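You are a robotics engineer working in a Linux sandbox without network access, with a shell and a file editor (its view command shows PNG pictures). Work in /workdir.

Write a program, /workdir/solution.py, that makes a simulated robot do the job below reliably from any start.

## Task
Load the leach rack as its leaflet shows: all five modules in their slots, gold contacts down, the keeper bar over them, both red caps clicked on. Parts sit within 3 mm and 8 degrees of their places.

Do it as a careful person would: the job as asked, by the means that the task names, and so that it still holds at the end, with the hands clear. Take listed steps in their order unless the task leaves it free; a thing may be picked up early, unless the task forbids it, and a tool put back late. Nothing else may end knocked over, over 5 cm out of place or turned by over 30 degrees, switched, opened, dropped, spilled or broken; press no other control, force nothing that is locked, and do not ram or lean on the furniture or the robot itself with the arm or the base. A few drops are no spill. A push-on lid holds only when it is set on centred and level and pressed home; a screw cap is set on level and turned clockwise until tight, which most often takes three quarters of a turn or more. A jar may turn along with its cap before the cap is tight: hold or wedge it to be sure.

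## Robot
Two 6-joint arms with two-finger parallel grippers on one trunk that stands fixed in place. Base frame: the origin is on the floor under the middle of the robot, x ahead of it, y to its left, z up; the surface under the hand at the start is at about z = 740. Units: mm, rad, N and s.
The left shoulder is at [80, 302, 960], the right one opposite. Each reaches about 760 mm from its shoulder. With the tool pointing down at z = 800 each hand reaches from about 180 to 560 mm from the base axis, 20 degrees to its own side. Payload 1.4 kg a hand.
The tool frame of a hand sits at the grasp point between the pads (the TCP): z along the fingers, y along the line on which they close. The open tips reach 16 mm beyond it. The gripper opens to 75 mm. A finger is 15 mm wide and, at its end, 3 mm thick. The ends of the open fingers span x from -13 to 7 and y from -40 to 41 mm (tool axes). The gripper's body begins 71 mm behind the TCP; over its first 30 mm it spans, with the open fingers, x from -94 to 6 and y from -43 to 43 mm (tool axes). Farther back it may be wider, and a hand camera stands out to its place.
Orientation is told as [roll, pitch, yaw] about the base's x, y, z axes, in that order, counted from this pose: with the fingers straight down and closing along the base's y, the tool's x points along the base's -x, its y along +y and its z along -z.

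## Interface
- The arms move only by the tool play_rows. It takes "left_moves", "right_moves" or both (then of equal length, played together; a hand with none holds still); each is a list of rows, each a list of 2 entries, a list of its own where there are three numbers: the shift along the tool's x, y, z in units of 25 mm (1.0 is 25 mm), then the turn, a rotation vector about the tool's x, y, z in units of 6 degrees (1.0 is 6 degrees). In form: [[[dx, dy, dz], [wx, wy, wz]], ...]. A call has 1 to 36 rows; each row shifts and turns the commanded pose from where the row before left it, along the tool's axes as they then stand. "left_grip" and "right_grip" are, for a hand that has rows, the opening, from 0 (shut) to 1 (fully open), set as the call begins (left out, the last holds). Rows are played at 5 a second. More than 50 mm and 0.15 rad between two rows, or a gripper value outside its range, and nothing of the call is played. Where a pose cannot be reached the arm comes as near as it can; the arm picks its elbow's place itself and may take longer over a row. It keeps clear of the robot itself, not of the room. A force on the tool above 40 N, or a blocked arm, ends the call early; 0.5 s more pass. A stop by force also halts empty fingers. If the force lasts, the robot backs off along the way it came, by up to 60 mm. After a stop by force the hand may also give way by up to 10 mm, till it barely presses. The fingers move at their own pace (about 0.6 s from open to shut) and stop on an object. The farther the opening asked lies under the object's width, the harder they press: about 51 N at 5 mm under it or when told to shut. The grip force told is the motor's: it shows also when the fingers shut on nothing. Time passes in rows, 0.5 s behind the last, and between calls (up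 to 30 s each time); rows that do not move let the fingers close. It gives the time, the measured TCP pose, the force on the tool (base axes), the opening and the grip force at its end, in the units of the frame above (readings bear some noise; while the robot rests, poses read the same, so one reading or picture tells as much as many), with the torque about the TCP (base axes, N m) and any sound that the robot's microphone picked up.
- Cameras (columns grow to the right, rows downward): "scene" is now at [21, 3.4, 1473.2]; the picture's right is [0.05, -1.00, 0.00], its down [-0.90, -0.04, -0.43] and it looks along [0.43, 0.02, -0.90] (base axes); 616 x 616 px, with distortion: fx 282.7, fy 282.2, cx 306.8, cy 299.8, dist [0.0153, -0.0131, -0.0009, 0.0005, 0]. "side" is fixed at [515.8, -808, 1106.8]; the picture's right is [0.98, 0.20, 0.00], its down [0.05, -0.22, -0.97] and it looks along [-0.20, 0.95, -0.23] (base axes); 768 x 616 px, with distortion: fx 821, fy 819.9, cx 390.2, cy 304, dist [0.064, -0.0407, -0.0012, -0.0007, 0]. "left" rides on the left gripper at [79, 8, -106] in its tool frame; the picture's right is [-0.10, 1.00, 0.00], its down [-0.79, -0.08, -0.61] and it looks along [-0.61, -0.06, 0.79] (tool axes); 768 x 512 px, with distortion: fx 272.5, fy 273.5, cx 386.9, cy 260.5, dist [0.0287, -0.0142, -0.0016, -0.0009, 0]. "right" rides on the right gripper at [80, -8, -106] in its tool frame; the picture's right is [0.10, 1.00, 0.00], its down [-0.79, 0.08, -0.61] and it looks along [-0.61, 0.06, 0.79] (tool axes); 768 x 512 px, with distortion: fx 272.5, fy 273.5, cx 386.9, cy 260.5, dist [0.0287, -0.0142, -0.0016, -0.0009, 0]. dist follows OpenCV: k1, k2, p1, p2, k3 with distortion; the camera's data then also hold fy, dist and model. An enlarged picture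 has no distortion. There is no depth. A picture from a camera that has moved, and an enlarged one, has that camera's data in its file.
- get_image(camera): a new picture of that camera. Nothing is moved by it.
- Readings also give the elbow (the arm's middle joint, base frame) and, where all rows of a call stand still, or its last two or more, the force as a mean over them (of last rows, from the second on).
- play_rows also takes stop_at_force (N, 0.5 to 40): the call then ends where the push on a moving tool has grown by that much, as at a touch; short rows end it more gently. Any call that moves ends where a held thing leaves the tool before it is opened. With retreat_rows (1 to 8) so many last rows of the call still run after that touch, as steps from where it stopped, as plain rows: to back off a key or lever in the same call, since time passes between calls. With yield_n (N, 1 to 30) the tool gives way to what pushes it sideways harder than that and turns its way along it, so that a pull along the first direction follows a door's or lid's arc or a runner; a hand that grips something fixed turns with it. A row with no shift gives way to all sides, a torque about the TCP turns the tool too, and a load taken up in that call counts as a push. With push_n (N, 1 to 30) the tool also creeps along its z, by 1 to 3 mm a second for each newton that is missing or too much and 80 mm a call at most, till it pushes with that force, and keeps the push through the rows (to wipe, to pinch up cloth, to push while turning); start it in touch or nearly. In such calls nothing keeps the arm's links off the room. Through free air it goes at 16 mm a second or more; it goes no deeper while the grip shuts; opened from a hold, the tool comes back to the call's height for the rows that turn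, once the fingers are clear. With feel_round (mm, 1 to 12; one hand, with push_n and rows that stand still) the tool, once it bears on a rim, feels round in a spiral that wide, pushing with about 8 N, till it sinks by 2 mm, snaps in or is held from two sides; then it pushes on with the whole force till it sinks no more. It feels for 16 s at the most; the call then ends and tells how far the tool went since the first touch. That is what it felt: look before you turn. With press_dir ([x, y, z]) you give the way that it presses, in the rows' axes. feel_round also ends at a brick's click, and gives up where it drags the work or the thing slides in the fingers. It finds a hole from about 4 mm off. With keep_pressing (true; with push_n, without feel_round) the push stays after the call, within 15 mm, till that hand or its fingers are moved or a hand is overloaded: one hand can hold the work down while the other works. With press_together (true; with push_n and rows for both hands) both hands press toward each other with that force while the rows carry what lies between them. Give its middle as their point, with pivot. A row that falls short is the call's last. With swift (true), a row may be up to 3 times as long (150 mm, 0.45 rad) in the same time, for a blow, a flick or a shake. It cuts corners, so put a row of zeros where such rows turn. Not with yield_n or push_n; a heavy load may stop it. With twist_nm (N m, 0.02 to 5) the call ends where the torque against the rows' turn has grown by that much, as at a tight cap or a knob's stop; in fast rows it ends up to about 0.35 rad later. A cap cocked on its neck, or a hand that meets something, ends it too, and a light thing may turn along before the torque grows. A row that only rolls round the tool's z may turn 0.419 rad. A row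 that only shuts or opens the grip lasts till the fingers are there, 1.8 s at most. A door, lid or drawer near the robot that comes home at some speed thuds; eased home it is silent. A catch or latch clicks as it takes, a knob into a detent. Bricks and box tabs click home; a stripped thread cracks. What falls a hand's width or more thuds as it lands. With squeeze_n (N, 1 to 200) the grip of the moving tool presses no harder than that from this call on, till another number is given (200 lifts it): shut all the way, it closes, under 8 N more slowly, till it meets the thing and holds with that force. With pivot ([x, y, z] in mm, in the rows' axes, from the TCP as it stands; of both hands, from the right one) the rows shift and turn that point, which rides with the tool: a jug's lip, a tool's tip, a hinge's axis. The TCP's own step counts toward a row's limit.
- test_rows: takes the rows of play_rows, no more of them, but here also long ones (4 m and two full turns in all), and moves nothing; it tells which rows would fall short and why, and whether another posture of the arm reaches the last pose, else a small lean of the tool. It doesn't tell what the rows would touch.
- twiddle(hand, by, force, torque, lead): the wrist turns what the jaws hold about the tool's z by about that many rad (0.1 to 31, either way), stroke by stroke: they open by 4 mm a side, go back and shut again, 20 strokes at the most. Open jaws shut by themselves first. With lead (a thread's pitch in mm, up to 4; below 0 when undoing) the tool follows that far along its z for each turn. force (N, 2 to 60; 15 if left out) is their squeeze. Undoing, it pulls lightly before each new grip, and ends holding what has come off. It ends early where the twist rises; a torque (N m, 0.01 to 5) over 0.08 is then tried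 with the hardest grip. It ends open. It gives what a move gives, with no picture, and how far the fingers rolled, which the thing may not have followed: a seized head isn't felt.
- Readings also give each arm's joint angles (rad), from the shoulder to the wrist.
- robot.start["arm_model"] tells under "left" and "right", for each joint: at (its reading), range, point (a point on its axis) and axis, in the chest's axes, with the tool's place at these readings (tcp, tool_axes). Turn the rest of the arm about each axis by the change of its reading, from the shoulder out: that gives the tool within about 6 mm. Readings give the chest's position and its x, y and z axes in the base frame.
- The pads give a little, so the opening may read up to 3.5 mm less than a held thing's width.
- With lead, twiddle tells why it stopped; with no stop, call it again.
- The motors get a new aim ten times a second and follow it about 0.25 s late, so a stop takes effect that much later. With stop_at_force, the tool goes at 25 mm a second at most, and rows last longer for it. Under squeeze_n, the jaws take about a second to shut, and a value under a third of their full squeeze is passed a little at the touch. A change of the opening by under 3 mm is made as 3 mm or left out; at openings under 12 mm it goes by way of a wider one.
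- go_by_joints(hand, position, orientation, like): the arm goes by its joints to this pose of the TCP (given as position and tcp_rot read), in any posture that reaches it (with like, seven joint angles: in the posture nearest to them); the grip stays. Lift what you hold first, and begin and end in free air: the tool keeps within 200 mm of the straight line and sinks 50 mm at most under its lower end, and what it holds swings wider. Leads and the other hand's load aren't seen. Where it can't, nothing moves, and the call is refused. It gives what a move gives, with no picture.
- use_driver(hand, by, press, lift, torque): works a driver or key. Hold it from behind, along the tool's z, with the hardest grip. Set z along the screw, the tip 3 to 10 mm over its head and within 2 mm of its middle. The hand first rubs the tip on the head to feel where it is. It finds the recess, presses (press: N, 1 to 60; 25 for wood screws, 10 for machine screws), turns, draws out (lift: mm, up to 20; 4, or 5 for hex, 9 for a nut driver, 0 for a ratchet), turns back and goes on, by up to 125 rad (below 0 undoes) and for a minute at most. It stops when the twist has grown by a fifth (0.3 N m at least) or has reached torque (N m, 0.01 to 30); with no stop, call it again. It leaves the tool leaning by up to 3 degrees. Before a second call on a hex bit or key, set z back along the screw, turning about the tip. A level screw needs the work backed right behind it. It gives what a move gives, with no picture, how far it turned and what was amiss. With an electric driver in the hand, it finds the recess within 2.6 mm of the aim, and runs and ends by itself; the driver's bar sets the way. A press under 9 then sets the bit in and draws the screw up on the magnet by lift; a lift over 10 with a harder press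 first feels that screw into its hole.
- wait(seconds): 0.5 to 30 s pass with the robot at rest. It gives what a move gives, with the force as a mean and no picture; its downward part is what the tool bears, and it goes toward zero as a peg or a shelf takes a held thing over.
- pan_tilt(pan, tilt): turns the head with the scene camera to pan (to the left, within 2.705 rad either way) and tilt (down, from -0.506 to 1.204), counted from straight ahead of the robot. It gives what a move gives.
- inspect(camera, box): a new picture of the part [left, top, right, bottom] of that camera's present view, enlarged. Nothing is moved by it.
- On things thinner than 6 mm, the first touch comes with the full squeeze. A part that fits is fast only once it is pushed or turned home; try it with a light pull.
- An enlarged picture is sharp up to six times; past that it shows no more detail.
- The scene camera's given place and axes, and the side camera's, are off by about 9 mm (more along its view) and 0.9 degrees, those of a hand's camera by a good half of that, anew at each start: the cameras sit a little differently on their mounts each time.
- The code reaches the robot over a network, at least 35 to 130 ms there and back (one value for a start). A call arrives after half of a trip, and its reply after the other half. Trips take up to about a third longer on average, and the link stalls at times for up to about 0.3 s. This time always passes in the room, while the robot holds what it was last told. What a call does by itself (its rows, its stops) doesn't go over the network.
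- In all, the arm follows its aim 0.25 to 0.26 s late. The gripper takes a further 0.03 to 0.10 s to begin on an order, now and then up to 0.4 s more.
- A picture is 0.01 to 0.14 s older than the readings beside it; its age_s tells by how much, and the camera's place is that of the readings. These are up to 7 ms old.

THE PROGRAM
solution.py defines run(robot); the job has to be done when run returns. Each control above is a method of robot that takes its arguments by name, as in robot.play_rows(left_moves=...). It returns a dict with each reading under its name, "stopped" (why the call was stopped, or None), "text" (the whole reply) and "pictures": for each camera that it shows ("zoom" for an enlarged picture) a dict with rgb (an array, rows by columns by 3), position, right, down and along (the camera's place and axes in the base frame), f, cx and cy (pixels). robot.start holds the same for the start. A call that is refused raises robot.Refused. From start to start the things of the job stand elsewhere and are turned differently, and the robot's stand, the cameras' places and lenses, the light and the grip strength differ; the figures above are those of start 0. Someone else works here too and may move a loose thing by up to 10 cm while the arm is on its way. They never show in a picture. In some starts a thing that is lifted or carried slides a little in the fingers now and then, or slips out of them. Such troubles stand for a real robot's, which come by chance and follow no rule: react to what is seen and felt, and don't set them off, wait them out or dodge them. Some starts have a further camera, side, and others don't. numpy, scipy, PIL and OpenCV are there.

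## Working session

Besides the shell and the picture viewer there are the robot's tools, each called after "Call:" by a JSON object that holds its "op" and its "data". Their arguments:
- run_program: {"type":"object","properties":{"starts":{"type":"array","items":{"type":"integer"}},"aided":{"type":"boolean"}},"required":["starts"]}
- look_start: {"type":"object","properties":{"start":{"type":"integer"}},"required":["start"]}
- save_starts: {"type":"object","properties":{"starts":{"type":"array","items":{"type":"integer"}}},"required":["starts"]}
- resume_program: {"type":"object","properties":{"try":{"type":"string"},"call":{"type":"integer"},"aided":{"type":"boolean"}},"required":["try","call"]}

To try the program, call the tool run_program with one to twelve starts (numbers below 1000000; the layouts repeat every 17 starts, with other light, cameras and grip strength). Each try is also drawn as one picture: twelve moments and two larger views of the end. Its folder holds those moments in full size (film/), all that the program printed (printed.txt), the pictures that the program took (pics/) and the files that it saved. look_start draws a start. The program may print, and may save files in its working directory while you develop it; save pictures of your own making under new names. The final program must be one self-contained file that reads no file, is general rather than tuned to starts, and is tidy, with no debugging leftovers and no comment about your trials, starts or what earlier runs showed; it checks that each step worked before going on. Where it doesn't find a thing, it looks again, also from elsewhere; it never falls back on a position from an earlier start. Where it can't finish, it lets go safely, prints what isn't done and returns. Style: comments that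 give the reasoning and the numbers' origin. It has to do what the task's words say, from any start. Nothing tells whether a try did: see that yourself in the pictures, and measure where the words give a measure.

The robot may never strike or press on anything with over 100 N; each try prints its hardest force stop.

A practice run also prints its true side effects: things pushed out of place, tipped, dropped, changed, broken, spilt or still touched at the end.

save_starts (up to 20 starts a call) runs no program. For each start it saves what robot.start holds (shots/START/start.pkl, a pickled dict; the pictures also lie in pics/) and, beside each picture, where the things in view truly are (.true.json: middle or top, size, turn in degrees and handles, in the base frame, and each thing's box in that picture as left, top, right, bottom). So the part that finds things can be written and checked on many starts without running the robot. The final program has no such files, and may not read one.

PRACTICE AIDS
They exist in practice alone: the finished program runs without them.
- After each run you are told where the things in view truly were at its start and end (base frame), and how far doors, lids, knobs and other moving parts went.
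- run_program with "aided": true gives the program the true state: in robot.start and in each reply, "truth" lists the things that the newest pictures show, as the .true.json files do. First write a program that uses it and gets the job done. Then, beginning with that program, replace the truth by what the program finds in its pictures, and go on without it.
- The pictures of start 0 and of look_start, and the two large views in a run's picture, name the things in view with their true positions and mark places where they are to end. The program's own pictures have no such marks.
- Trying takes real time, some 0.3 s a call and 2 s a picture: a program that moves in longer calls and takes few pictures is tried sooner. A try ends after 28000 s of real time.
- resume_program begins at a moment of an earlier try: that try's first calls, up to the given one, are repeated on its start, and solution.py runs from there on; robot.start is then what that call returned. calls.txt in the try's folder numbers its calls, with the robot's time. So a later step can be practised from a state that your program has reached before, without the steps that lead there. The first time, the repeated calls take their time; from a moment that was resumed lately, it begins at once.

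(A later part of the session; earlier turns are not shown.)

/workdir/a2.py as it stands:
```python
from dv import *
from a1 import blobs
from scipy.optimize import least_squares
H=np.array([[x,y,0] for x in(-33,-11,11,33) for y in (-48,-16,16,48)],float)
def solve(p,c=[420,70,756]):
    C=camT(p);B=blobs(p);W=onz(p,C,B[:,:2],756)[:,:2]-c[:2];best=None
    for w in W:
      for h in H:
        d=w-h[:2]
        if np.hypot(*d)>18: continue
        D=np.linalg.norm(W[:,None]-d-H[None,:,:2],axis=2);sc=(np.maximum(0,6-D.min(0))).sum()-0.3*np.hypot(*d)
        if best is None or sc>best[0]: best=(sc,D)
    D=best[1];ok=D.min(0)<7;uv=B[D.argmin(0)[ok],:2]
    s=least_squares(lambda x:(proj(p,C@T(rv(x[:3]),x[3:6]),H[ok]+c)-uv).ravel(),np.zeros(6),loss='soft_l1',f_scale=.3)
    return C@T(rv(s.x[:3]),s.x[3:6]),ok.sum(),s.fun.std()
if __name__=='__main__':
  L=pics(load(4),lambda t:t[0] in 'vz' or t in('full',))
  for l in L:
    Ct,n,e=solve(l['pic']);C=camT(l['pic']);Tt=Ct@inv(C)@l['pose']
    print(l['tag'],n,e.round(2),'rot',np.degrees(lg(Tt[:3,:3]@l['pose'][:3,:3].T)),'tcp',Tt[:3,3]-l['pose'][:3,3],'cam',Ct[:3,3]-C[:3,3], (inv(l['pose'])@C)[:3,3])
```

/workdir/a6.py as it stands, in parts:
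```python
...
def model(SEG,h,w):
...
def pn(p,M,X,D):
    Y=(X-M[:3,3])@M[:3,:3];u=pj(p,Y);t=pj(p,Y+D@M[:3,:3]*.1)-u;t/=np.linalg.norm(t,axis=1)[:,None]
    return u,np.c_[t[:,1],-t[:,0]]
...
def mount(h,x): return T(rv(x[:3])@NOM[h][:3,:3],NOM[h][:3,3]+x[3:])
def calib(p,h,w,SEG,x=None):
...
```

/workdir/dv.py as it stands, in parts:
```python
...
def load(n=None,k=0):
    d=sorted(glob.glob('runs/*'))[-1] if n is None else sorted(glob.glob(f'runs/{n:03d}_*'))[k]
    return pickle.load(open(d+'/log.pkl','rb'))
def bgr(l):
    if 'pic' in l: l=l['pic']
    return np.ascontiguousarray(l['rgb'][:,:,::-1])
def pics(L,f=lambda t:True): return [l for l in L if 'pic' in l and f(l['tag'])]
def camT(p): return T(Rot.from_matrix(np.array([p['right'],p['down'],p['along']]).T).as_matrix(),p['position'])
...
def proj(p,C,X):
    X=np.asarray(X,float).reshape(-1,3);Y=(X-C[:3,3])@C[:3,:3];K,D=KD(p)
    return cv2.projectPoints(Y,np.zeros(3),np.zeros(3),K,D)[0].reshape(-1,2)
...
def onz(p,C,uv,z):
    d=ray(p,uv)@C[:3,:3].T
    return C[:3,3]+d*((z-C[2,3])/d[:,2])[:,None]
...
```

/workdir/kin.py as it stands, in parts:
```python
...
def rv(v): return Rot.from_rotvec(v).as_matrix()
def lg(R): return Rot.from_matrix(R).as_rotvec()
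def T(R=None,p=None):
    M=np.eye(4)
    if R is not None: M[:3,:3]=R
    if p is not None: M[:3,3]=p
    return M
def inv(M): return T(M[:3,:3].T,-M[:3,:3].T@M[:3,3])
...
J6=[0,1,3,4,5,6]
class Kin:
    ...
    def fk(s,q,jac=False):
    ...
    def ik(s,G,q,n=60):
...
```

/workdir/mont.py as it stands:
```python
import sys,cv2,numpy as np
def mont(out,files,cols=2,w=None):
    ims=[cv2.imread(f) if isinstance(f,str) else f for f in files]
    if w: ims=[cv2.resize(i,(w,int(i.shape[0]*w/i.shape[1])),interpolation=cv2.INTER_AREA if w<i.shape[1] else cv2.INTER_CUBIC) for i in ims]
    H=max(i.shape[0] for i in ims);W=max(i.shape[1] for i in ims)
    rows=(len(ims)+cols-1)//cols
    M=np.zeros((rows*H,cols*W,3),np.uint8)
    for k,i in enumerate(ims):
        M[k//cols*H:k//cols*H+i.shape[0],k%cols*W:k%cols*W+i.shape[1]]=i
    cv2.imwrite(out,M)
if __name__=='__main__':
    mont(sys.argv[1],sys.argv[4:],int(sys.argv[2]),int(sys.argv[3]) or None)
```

View /workdir/v/a.png

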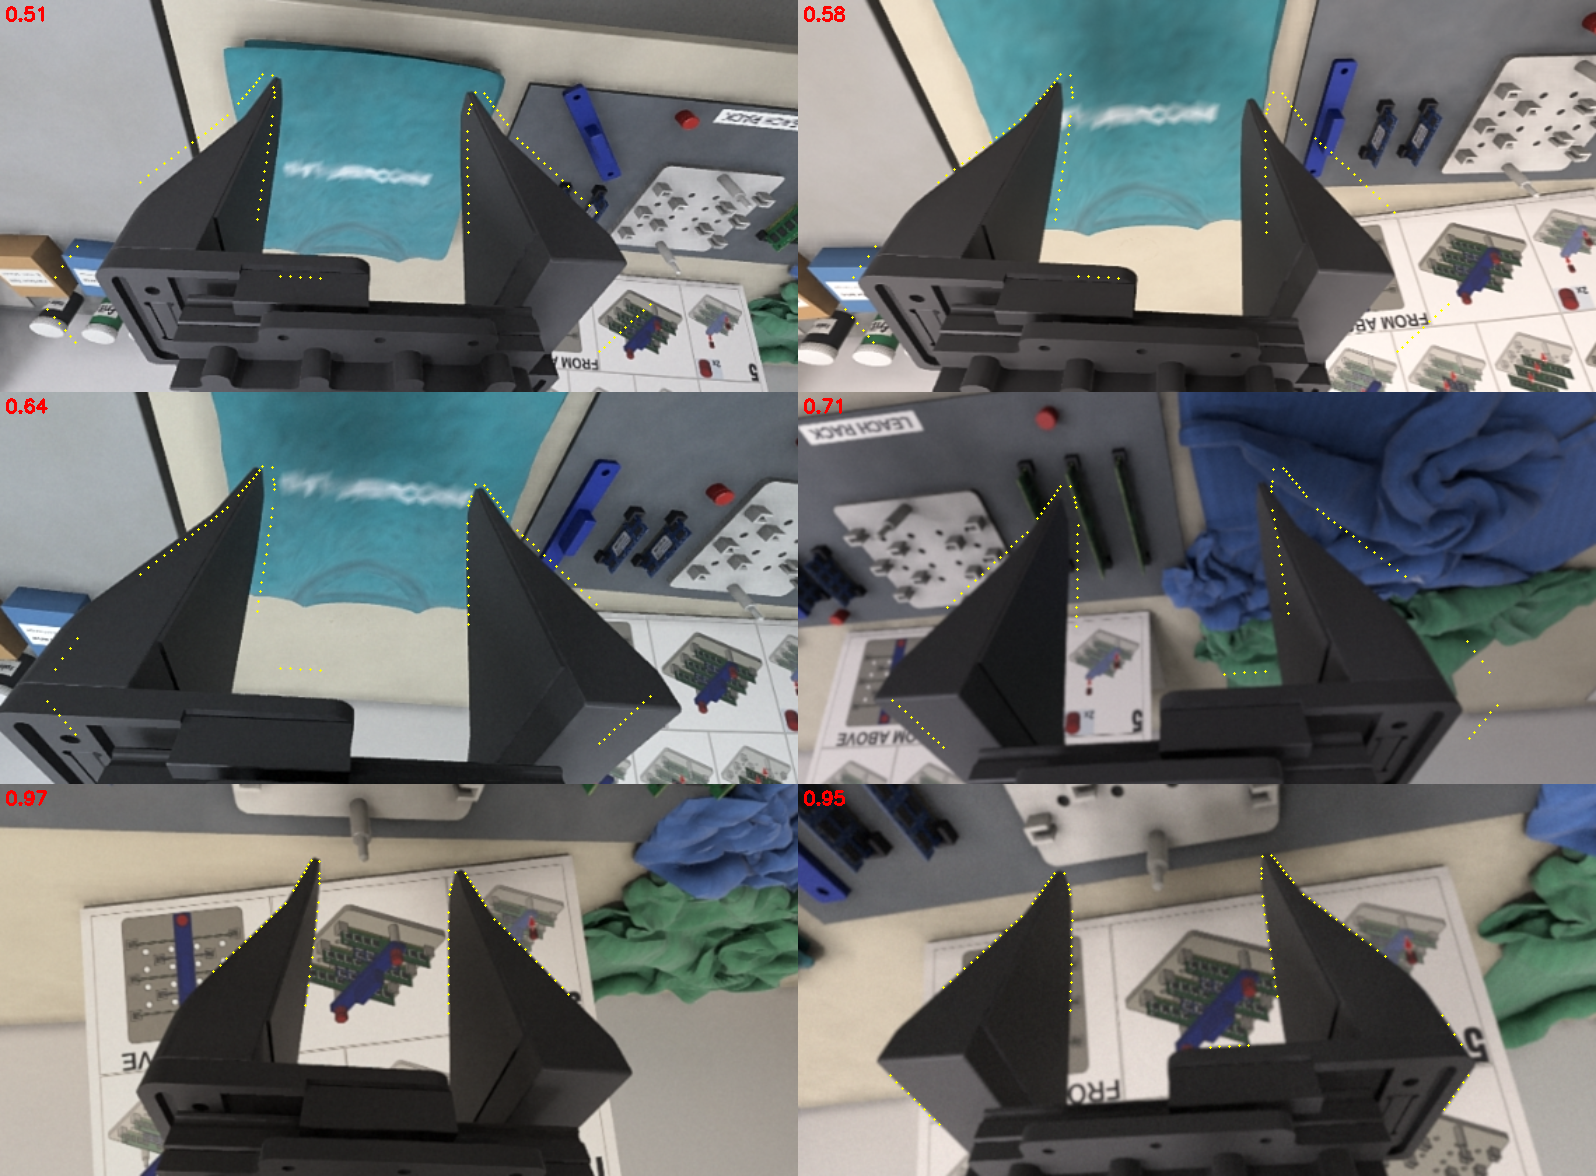

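```bash
cd /workdir; cat > a7.py <<'E'
from a6 import *
SEG,Xs,NOM=pickle.load(open('fing.pkl','rb'))
R=[]
for s in S:
    for h in('left','right'):
        p=s['pictures'][h];x,o,q=calib(p,h,75,SEG);R.append((q,p,h,x))
R.sort(key=lambda r:r[0]);print([round(r[0],2) for r in R[:12]]);ims=[]
for q,p,h,x in R[:4]:
    im=bgr(p)[170:450,120:690].copy();u,n=pn(p,mount(h,x),*model(SEG,h,75))
    for a in u: cv2.circle(im,tuple((a-[120,170]+.5).astype(int)),1,(0,255,255),-1)
    ims.append(im)
mont('v/a.png',ims,2)
for k in range(4):
    for h,st in(('left',0),('right',0)):
        l=[l for l in pics(load(8,k),lambda t:t=='g1') if l['h']==h][0]
        d=sorted(glob.glob('runs/008_*'))[k];import json;p=json.load(open(f'{d}/pics/000_{h}.json'));p['rgb']=cv2.imread(f'{d}/pics/000_{h}.png')[:,:,::-1].copy()
        a=calib(l['pic'],h,75,SEG);b=calib(p,h,75,SEG);print(h,np.degrees(a[0][:3]-b[0][:3]),a[0][3:]-b[0][3:],round(a[2],2),round(b[2],2))
E
python3 a7.py | tail -9
```

```text
[np.float64(0.56), np.float64(0.66), np.float64(0.73), np.float64(0.73), np.float64(0.73), np.float64(0.73), np.float64(0.74), np.float64(0.75), np.float64(0.77), np.float64(0.77), np.float64(0.77), np.float64(0.77)]
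left [ 0.074 -0.081  0.173] [0.078 0.426 0.129] 0.97 0.83
right [ 0.028 -0.026  0.091] [0.078 0.221 0.021] 0.95 0.99
left [ 0.105 -0.03   0.291] [-0.02   0.749  0.082] 0.97 0.82
right [ 0.036 -0.084  0.097] [0.109 0.24  0.095] 0.81 0.86
left [ 0.044 -0.097  0.07 ] [0.121 0.209 0.157] 0.96 0.76
right [ 0.125 -0.077  0.229] [0.126 0.634 0.109] 0.98 0.87
left [ 0.191 -0.014  0.311] [-0.015  0.895  0.028] 0.9 0.86
right [-0.027  0.017 -0.056] [-0.038 -0.14  -0.011] 0.96 0.89
```

View /workdir/v/a.png

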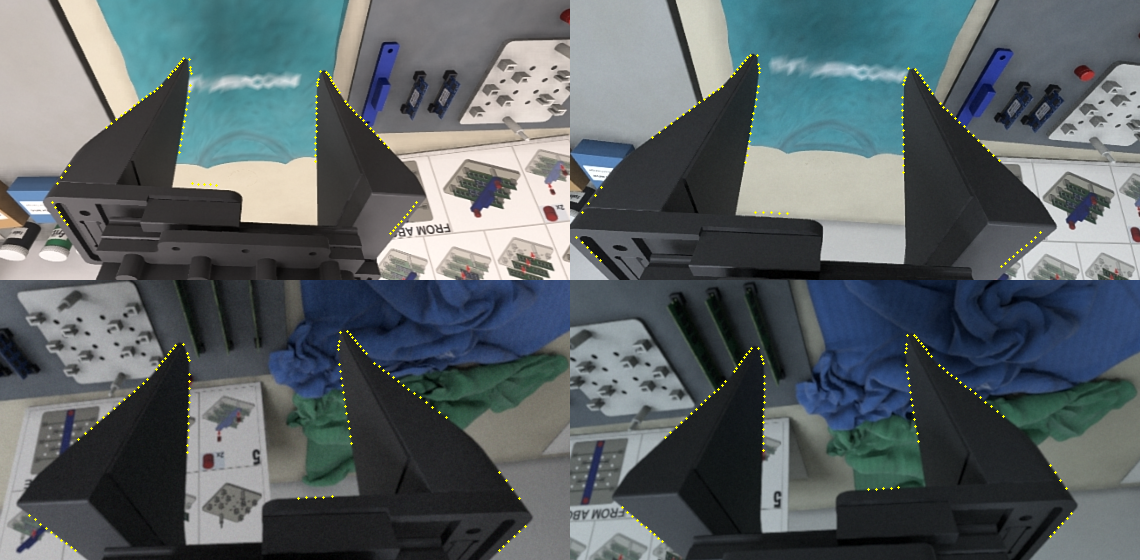

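```bash
cd /workdir; cat > a8.py <<'E'
from dv import *
from a2 import solve
from scipy.optimize import least_squares
SEG,Xs,NOM=pickle.load(open('fing.pkl','rb'));x=Xs[-7]
N=NOM['left'];M=T(rv(x[:3])@N[:3,:3],N[:3,3]+x[3:])
st=pickle.load(open('shots/0/start.pkl','rb'));k=Kin(st,'left')
D=[]
for l in pics(load(4),lambda t:t[0]=='z' and t!='z2' or t=='v2'):
    Ct,n,e=solve(l['pic']);q=k.ik(camT(l['pic'])@inv(N),np.array(l['q'])[J6])[0];q2=k.ik(l['pose'],q)[0]
    D.append((q,Ct@inv(M)));print(((k.ik(Ct@inv(M),q)[0]-q)*1e3).round(0),((q-q2)*1e3).round(1))
def lever(q):
    M,J=k.fk(q,True);return -J[2]/400
for name,sig in(('off',0),('sag',.03)):
    def f(x,sel):
        B=T(rv(x[12:15]),x[15:18]);r=[]
        for i in sel:
            q,Tt=D[i];P=B@k.fk(q+x[:6]+x[6:12]*lever(q));r+=list(P[:3,3]-Tt[:3,3])+list(lg(P[:3,:3]@Tt[:3,:3].T)*300)
        return np.r_[r,x[:6]/.04,x[6:12]/(sig+1e-6),x[12:15]/.003,x[15:18]/5]
    s=least_squares(f,np.zeros(18),args=(range(12),),x_scale='jac');print(name,s.x);print(s.fun[:72].reshape(-1,6).round(1))
E
python3 a8.py
```

```text
[ 12.  -9.  21. -27.  31.  -7.] [-0.5  2.3 -4.2  1.3 -1.1 -1.8]
[ 11.  -6.  16. -23.  31.  -8.] [-1.   1.7 -3.4  1.7 -1.3 -2. ]
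[ 14. -17.  37. -35.  29.  -9.] [ -0.4   6.  -12.4   6.4  -1.3  -2.1]
[ 11.  -3.  15. -24.  31.  -6.] [-1.6  1.1 -3.   1.2 -2.1 -3.8]
[ 13.   1.  10. -21.  32.  -5.] [-1.   0.  -0.8  0.8 -1.  -1.6]
[ 13.  -2.  15. -27.  34.  -5.] [-0.5 -1.4  0.8  0.3 -0.3 -0.9]
[ 15.  -8.  20. -24.  32.  -9.] [-2.5  2.4 -3.6  0.8 -3.  -3.5]
[ 11.  -8.  19. -22.  32.  -7.] [-2.4  2.1 -2.9  1.  -1.7 -2.8]
[ 16. -10.  21. -24.  30.  -7.] [-2.1  0.8 -2.2  1.3 -0.6 -2.6]
[ 15. -13.  24. -29.  30.  -8.] [-2.1  2.9 -3.3  1.1 -1.5 -2.5]
[ 11.  -2.   9. -15.  34. -11.] [-2.3  2.  -3.3  0.8 -3.6 -1.5]
[ 15. -13.  31. -40.  32.  -5.] [-1.2  3.9 -8.1  4.1 -1.7 -2.5]
off [ 0.002 -0.001  0.019 -0.03   0.028 -0.018  0.     0.     0.     0.    -0.    -0.     0.003 -0.003 -0.    -0.151 -1.343  0.94 ]
[[-0.1 -0.6 -0.5  0.5  0.3 -0.6]
 [-0.4 -0.3 -0.5  0.1 -0.2 -0.4]
 [ 1.2  1.  -0.5  0.9  0.1  0.8]
 [-0.2 -0.4  0.6 -0.3 -0.4 -1. ]
 [-0.  -0.   0.7 -0.7 -0.5 -0.9]
 [ 0.  -0.1  0.9 -0.3  0.8 -0.7]
 [ 0.7  0.5 -0.1 -0.3 -0.3  1. ]
 [-0.3 -1.4 -0.3 -0.6 -0.3 -0.5]
 [ 0.4  0.6 -0.4  0.3 -0.2  0.7]
 [ 0.   0.5 -0.5  0.4  0.   0.9]
 [-0.8 -0.8  0.  -0.6 -1.   0.3]
 [-0.6  1.   0.5 -0.   2.5  0.3]]
sag [ 0.004 -0.007  0.014 -0.024  0.028 -0.017  0.     0.005 -0.002  0.021 -0.009 -0.002  0.003 -0.002  0.    -0.63  -0.357 -0.215]
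[[-0.2 -0.5 -0.4  0.4  0.2 -0.6]
 [-0.3 -0.4 -0.5 -0.  -0.4 -0.4]
 [ 0.9  1.1 -0.7  0.9  0.1  0.8]
 [ 0.  -0.5  0.6 -0.3 -0.9 -1. ]
 [ 0.1  0.   0.8 -0.5 -0.9 -0.9]
 [-0.1  0.1  0.9 -0.1  0.5 -0.6]
 [ 0.8  0.3 -0.  -0.4 -0.2  1. ]
 [-0.4 -1.3 -0.2 -0.5  0.1 -0.5]
 [ 0.5  0.7 -0.3  0.3  0.2  0.7]
 [ 0.1  0.5 -0.3  0.2  0.8  0.8]
 [-1.1 -0.5 -0.1 -0.1 -0.4  0.3]
 [-0.2  0.7  0.2 -0.5  1.6  0.3]]
```

```bash
cd /workdir; python3 - <<'E'
from dv import *
from a2 import solve
P={l['tag']:l['pic'] for l in pics(load(4))}
C={t:T(None,[-420,-70,-756])@solve(P['z'+t[1:]])[0] for t in('z4','z5','z7','z8','v3','v11','v4')}
def circ(r,z,x): a=np.linspace(0,6.28,24);return np.c_[x+r*np.cos(a),r*np.sin(a),a*0+z]
ims=[]
for t,x in(('z4',-66),('z5',66),('z7',66),('z8',-66)):
    p=P[t];c=proj(p,C[t],[[x,0,28]])[0];s=3.;im=cv2.warpAffine(bgr(p),np.array([[s,0,270-s*c[0]],[0,s,270-s*c[1]]]),(540,540),flags=cv2.INTER_CUBIC)
    im=cv2.convertScaleAbs(im,alpha=1.5)
    for r,z,col in((5.5,0,(0,0,255)),(5.5,31,(0,0,255)),(3,46,(0,255,0)),(1.2,48.5,(255,0,0))):
        for u in proj(p,C[t],circ(r,z,x)): cv2.circle(im,tuple(np.round((u-c)*s+270).astype(int)),1,col,-1)
    ims.append(im)
mont('v/a.png',ims,4,420)
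p=P['v3']
print(onz(p,C['v3'],np.array([(85,478-373),(50,540-373)])*768/560,-8+8))
E
```

```text
[[-136.135  -83.342    0.   ]
 [-152.189 -171.339    0.   ]]
```

View /workdir/v/a.png

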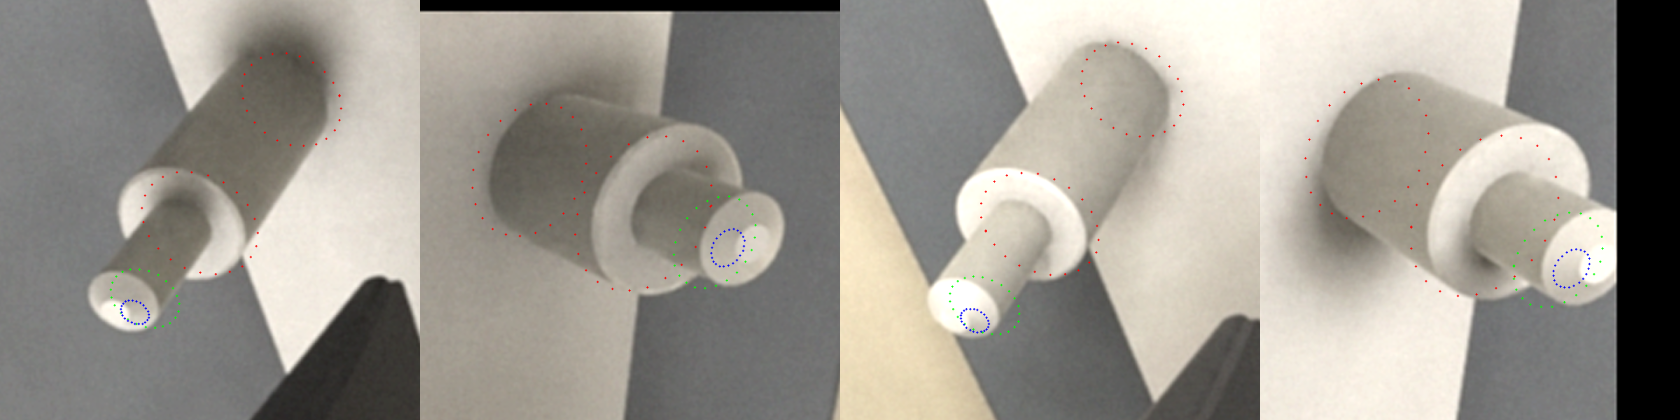

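```bash
cd /workdir && ls && cat kin.py explib.py dv.py mont.py
```

```text
a1.py
a2.py
a3.py
a4.py
a5.py
a6.py
a7.py
a8.py
dv.py
e1.py
e2.py
e3.py
e4.py
e5.py
explib.py
fing.pkl
id.npy
idp.npy
kin.py
lay.py
mont.py
o.txt
pics
reach.py
runs
shots
solution.py
start0
v
import numpy as np, time, pickle
from scipy.spatial.transform import Rotation as Rot
R0=np.diag([-1.,1,-1])
def rv(v): return Rot.from_rotvec(v).as_matrix()
def lg(R): return Rot.from_matrix(R).as_rotvec()
def T(R=None,p=None):
    M=np.eye(4)
    if R is not None: M[:3,:3]=R
    if p is not None: M[:3,3]=p
    return M
def inv(M): return T(M[:3,:3].T,-M[:3,:3].T@M[:3,3])
def pose(r,h): return T(Rot.from_euler('xyz',r[h+'_tcp_rot']).as_matrix()@R0,r[h+'_position'])
def down(yaw,lean=0.):
    return rv([0,0,yaw])@R0@rv([0,lean,0])
J6=[0,1,3,4,5,6]
class Kin:
    def __init__(s,st,h):
        m=st['arm_model'][h]
        s.q0=np.array(m['at'])[J6]; s.rng=np.array(m['range'])[J6]
        s.pt=np.array(m['point'])[J6]+[0,0,960]; a=np.array(m['axis'])[J6]; s.ax=a/np.linalg.norm(a,axis=1)[:,None]
        s.M=T(Rot.from_matrix(np.array(m['tool_axes']).T).as_matrix(),np.array(m['tcp'])+[0,0,960])
    def fk(s,q,jac=False):
        M=np.eye(4);A=[];P=[]
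        for i in range(6):
            A.append(M[:3,:3]@s.ax[i]);P.append(M[:3,:3]@s.pt[i]+M[:3,3])
            R=rv(s.ax[i]*(q[i]-s.q0[i])); M=M@T(R,s.pt[i]-R@s.pt[i])
        M=M@s.M
        if not jac: return M
        A=np.array(A);P=np.array(P)
        return M,np.vstack([np.cross(A,M[:3,3]-P).T,A.T])
    def ik(s,G,q,n=60):
        q=np.array(q,float);W=np.array([1,1,1,200,200,200.])
        for i in range(n):
            M,J=s.fk(q,True)
            e=np.r_[G[:3,3]-M[:3,3],lg(G[:3,:3]@M[:3,:3].T)]*W
            if np.linalg.norm(e)<0.01: break
            J=J*W[:,None]
            d=np.linalg.solve(J.T@J+np.eye(6)*(1+np.linalg.norm(e)*5),J.T@e)
            q=np.clip(q+d*min(1,0.3/np.abs(d).max()),s.rng[:,0],s.rng[:,1])
        return q,np.linalg.norm(e)
LOG=[]
class A:
    def __init__(s,robot,h):
        s.r=robot;s.h=h;s.cmd=pose(robot.start,h);s.kin=Kin(robot.start,h);s.last=robot.start
    def log(s,tag,r):
        s.last=r
        LOG.append(dict(tag=tag,h=s.h,cmd=s.cmd.copy(),**{k:v for k,v in r.items() if k not in('pictures','truth')}))
    def rows(s,G,step=30,ang=0.12,n=1):
        C=s.cmd;d=G[:3,3]-C[:3,3];w=lg(C[:3,:3].T@G[:3,:3])
        n=int(max(n,np.ceil(np.linalg.norm(d)/step),np.ceil(np.linalg.norm(w)/ang)))
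        return [[list((C[:3,:3]@rv(w*i/n)).T@d/n/25),list(w/n/np.radians(6))] for i in range(n)]
    def go(s,G,grip=None,step=30,n=1,tag='go',still=0,**kw):
        rows=s.rows(G,step,n=n)+[[[0,0,0],[0,0,0]]]*still
        if grip is not None: kw[s.h+'_grip']=grip
        for i in range(0,len(rows),36):
            r=s.r.play_rows(**{s.h+'_moves':rows[i:i+36]},**kw)
        s.cmd=G.copy(); s.log(tag,r)
        if r['stopped']: print('STOP',tag,r['stopped'])
        return r
    def to(s,p,yaw=0,lean=0,**kw): return s.go(T(down(np.radians(yaw),np.radians(lean)),p),**kw)
    def pic(s,tag,box=None,cam=None):
        cam=cam or s.h
        r=s.r.inspect(camera=cam,box=box) if box else s.r.get_image(camera=cam)
        p=list(r['pictures'].values())[0]
        LOG.append(dict(tag=tag,h=s.h,cam=cam,pic=p,box=box,pose=pose(s.last,s.h),q=s.last[s.h+'_joint angles'],grip=s.last[s.h+'_grip_width']))
        return p
    def show(s,t=''):
        r=s.last;h=s.h
        print(t,r['time_s'],'cmd',s.cmd[:3,3].round(1),r[h+'_position'],r[h+'_tcp_rot'],r[h+'_joint angles'],'F',r[h+'_contact_force'],r[h+'_grip_width'],r['stopped'])
def save(): pickle.dump(LOG,open('log.pkl','wb'))
import pickle,numpy as np,cv2,glob
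from mont import mont
from kin import *
np.set_printoptions(suppress=True,precision=3,linewidth=170)
def load(n=None,k=0):
    d=sorted(glob.glob('runs/*'))[-1] if n is None else sorted(glob.glob(f'runs/{n:03d}_*'))[k]
    return pickle.load(open(d+'/log.pkl','rb'))
def bgr(l):
    if 'pic' in l: l=l['pic']
    return np.ascontiguousarray(l['rgb'][:,:,::-1])
def pics(L,f=lambda t:True): return [l for l in L if 'pic' in l and f(l['tag'])]
def camT(p): return T(Rot.from_matrix(np.array([p['right'],p['down'],p['along']]).T).as_matrix(),p['position'])
def KD(p): return np.array([[p['f'],0,p['cx']],[0,p.get('fy',p['f']),p['cy']],[0,0,1.]]),np.array(p.get('dist',[0]*5),float)
def proj(p,C,X):
    X=np.asarray(X,float).reshape(-1,3);Y=(X-C[:3,3])@C[:3,:3];K,D=KD(p)
    return cv2.projectPoints(Y,np.zeros(3),np.zeros(3),K,D)[0].reshape(-1,2)
def ray(p,uv):
    K,D=KD(p);n=cv2.undistortPoints(np.asarray(uv,float).reshape(-1,1,2),K,D).reshape(-1,2)
    return np.c_[n,np.ones(len(n))]
def onz(p,C,uv,z):
    d=ray(p,uv)@C[:3,:3].T
    return C[:3,3]+d*((z-C[2,3])/d[:,2])[:,None]
def plot(series,w=560,h=300,title='',line=True):
    im=np.full((h,w,3),255,np.uint8);cols=[(200,0,0),(0,0,220),(0,150,0),(0,140,220),(180,0,180),(0,0,0)]
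    xs=np.concatenate([np.asarray(s[0],float) for s in series]);ys=np.concatenate([np.asarray(s[1],float) for s in series])
    x0,x1,y0,y1=xs.min(),xs.max()+1e-9,ys.min(),ys.max()+1e-9
    f=lambda x,y:(int(50+(x-x0)/(x1-x0)*(w-60)),int(h-20-(y-y0)/(y1-y0)*(h-40)))
    for t in np.linspace(0,1,5):
        y=y0+t*(y1-y0);x=x0+t*(x1-x0);cv2.line(im,f(x0,y),f(x1,y),(225,225,225));cv2.line(im,f(x,y0),f(x,y1),(225,225,225))
        cv2.putText(im,'%.3g'%y,(0,f(x0,y)[1]+4),0,.38,(0,0,0));cv2.putText(im,'%.3g'%x,(f(x,y0)[0]-22,h-4),0,.38,(0,0,0))
    for s,c in zip(series,cols*5):
        P=[f(x,y) for x,y in zip(s[0],s[1])]
        for i,p in enumerate(P):
            cv2.circle(im,p,2,c,-1)
            if i and line: cv2.line(im,P[i-1],p,c,1,cv2.LINE_AA)
    cv2.putText(im,title,(55,13),0,.45,(0,0,0));return im
import sys,cv2,numpy as np
def mont(out,files,cols=2,w=None):
    ims=[cv2.imread(f) if isinstance(f,str) else f for f in files]
    if w: ims=[cv2.resize(i,(w,int(i.shape[0]*w/i.shape[1])),interpolation=cv2.INTER_AREA if w<i.shape[1] else cv2.INTER_CUBIC) for i in ims]
    H=max(i.shape[0] for i in ims);W=max(i.shape[1] for i in ims)
    rows=(len(ims)+cols-1)//cols
    M=np.zeros((rows*H,cols*W,3),np.uint8)
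    for k,i in enumerate(ims):
        M[k//cols*H:k//cols*H+i.shape[0],k%cols*W:k%cols*W+i.shape[1]]=i
    cv2.imwrite(out,M)
if __name__=='__main__':
    mont(sys.argv[1],sys.argv[4:],int(sys.argv[2]),int(sys.argv[3]) or None)
```

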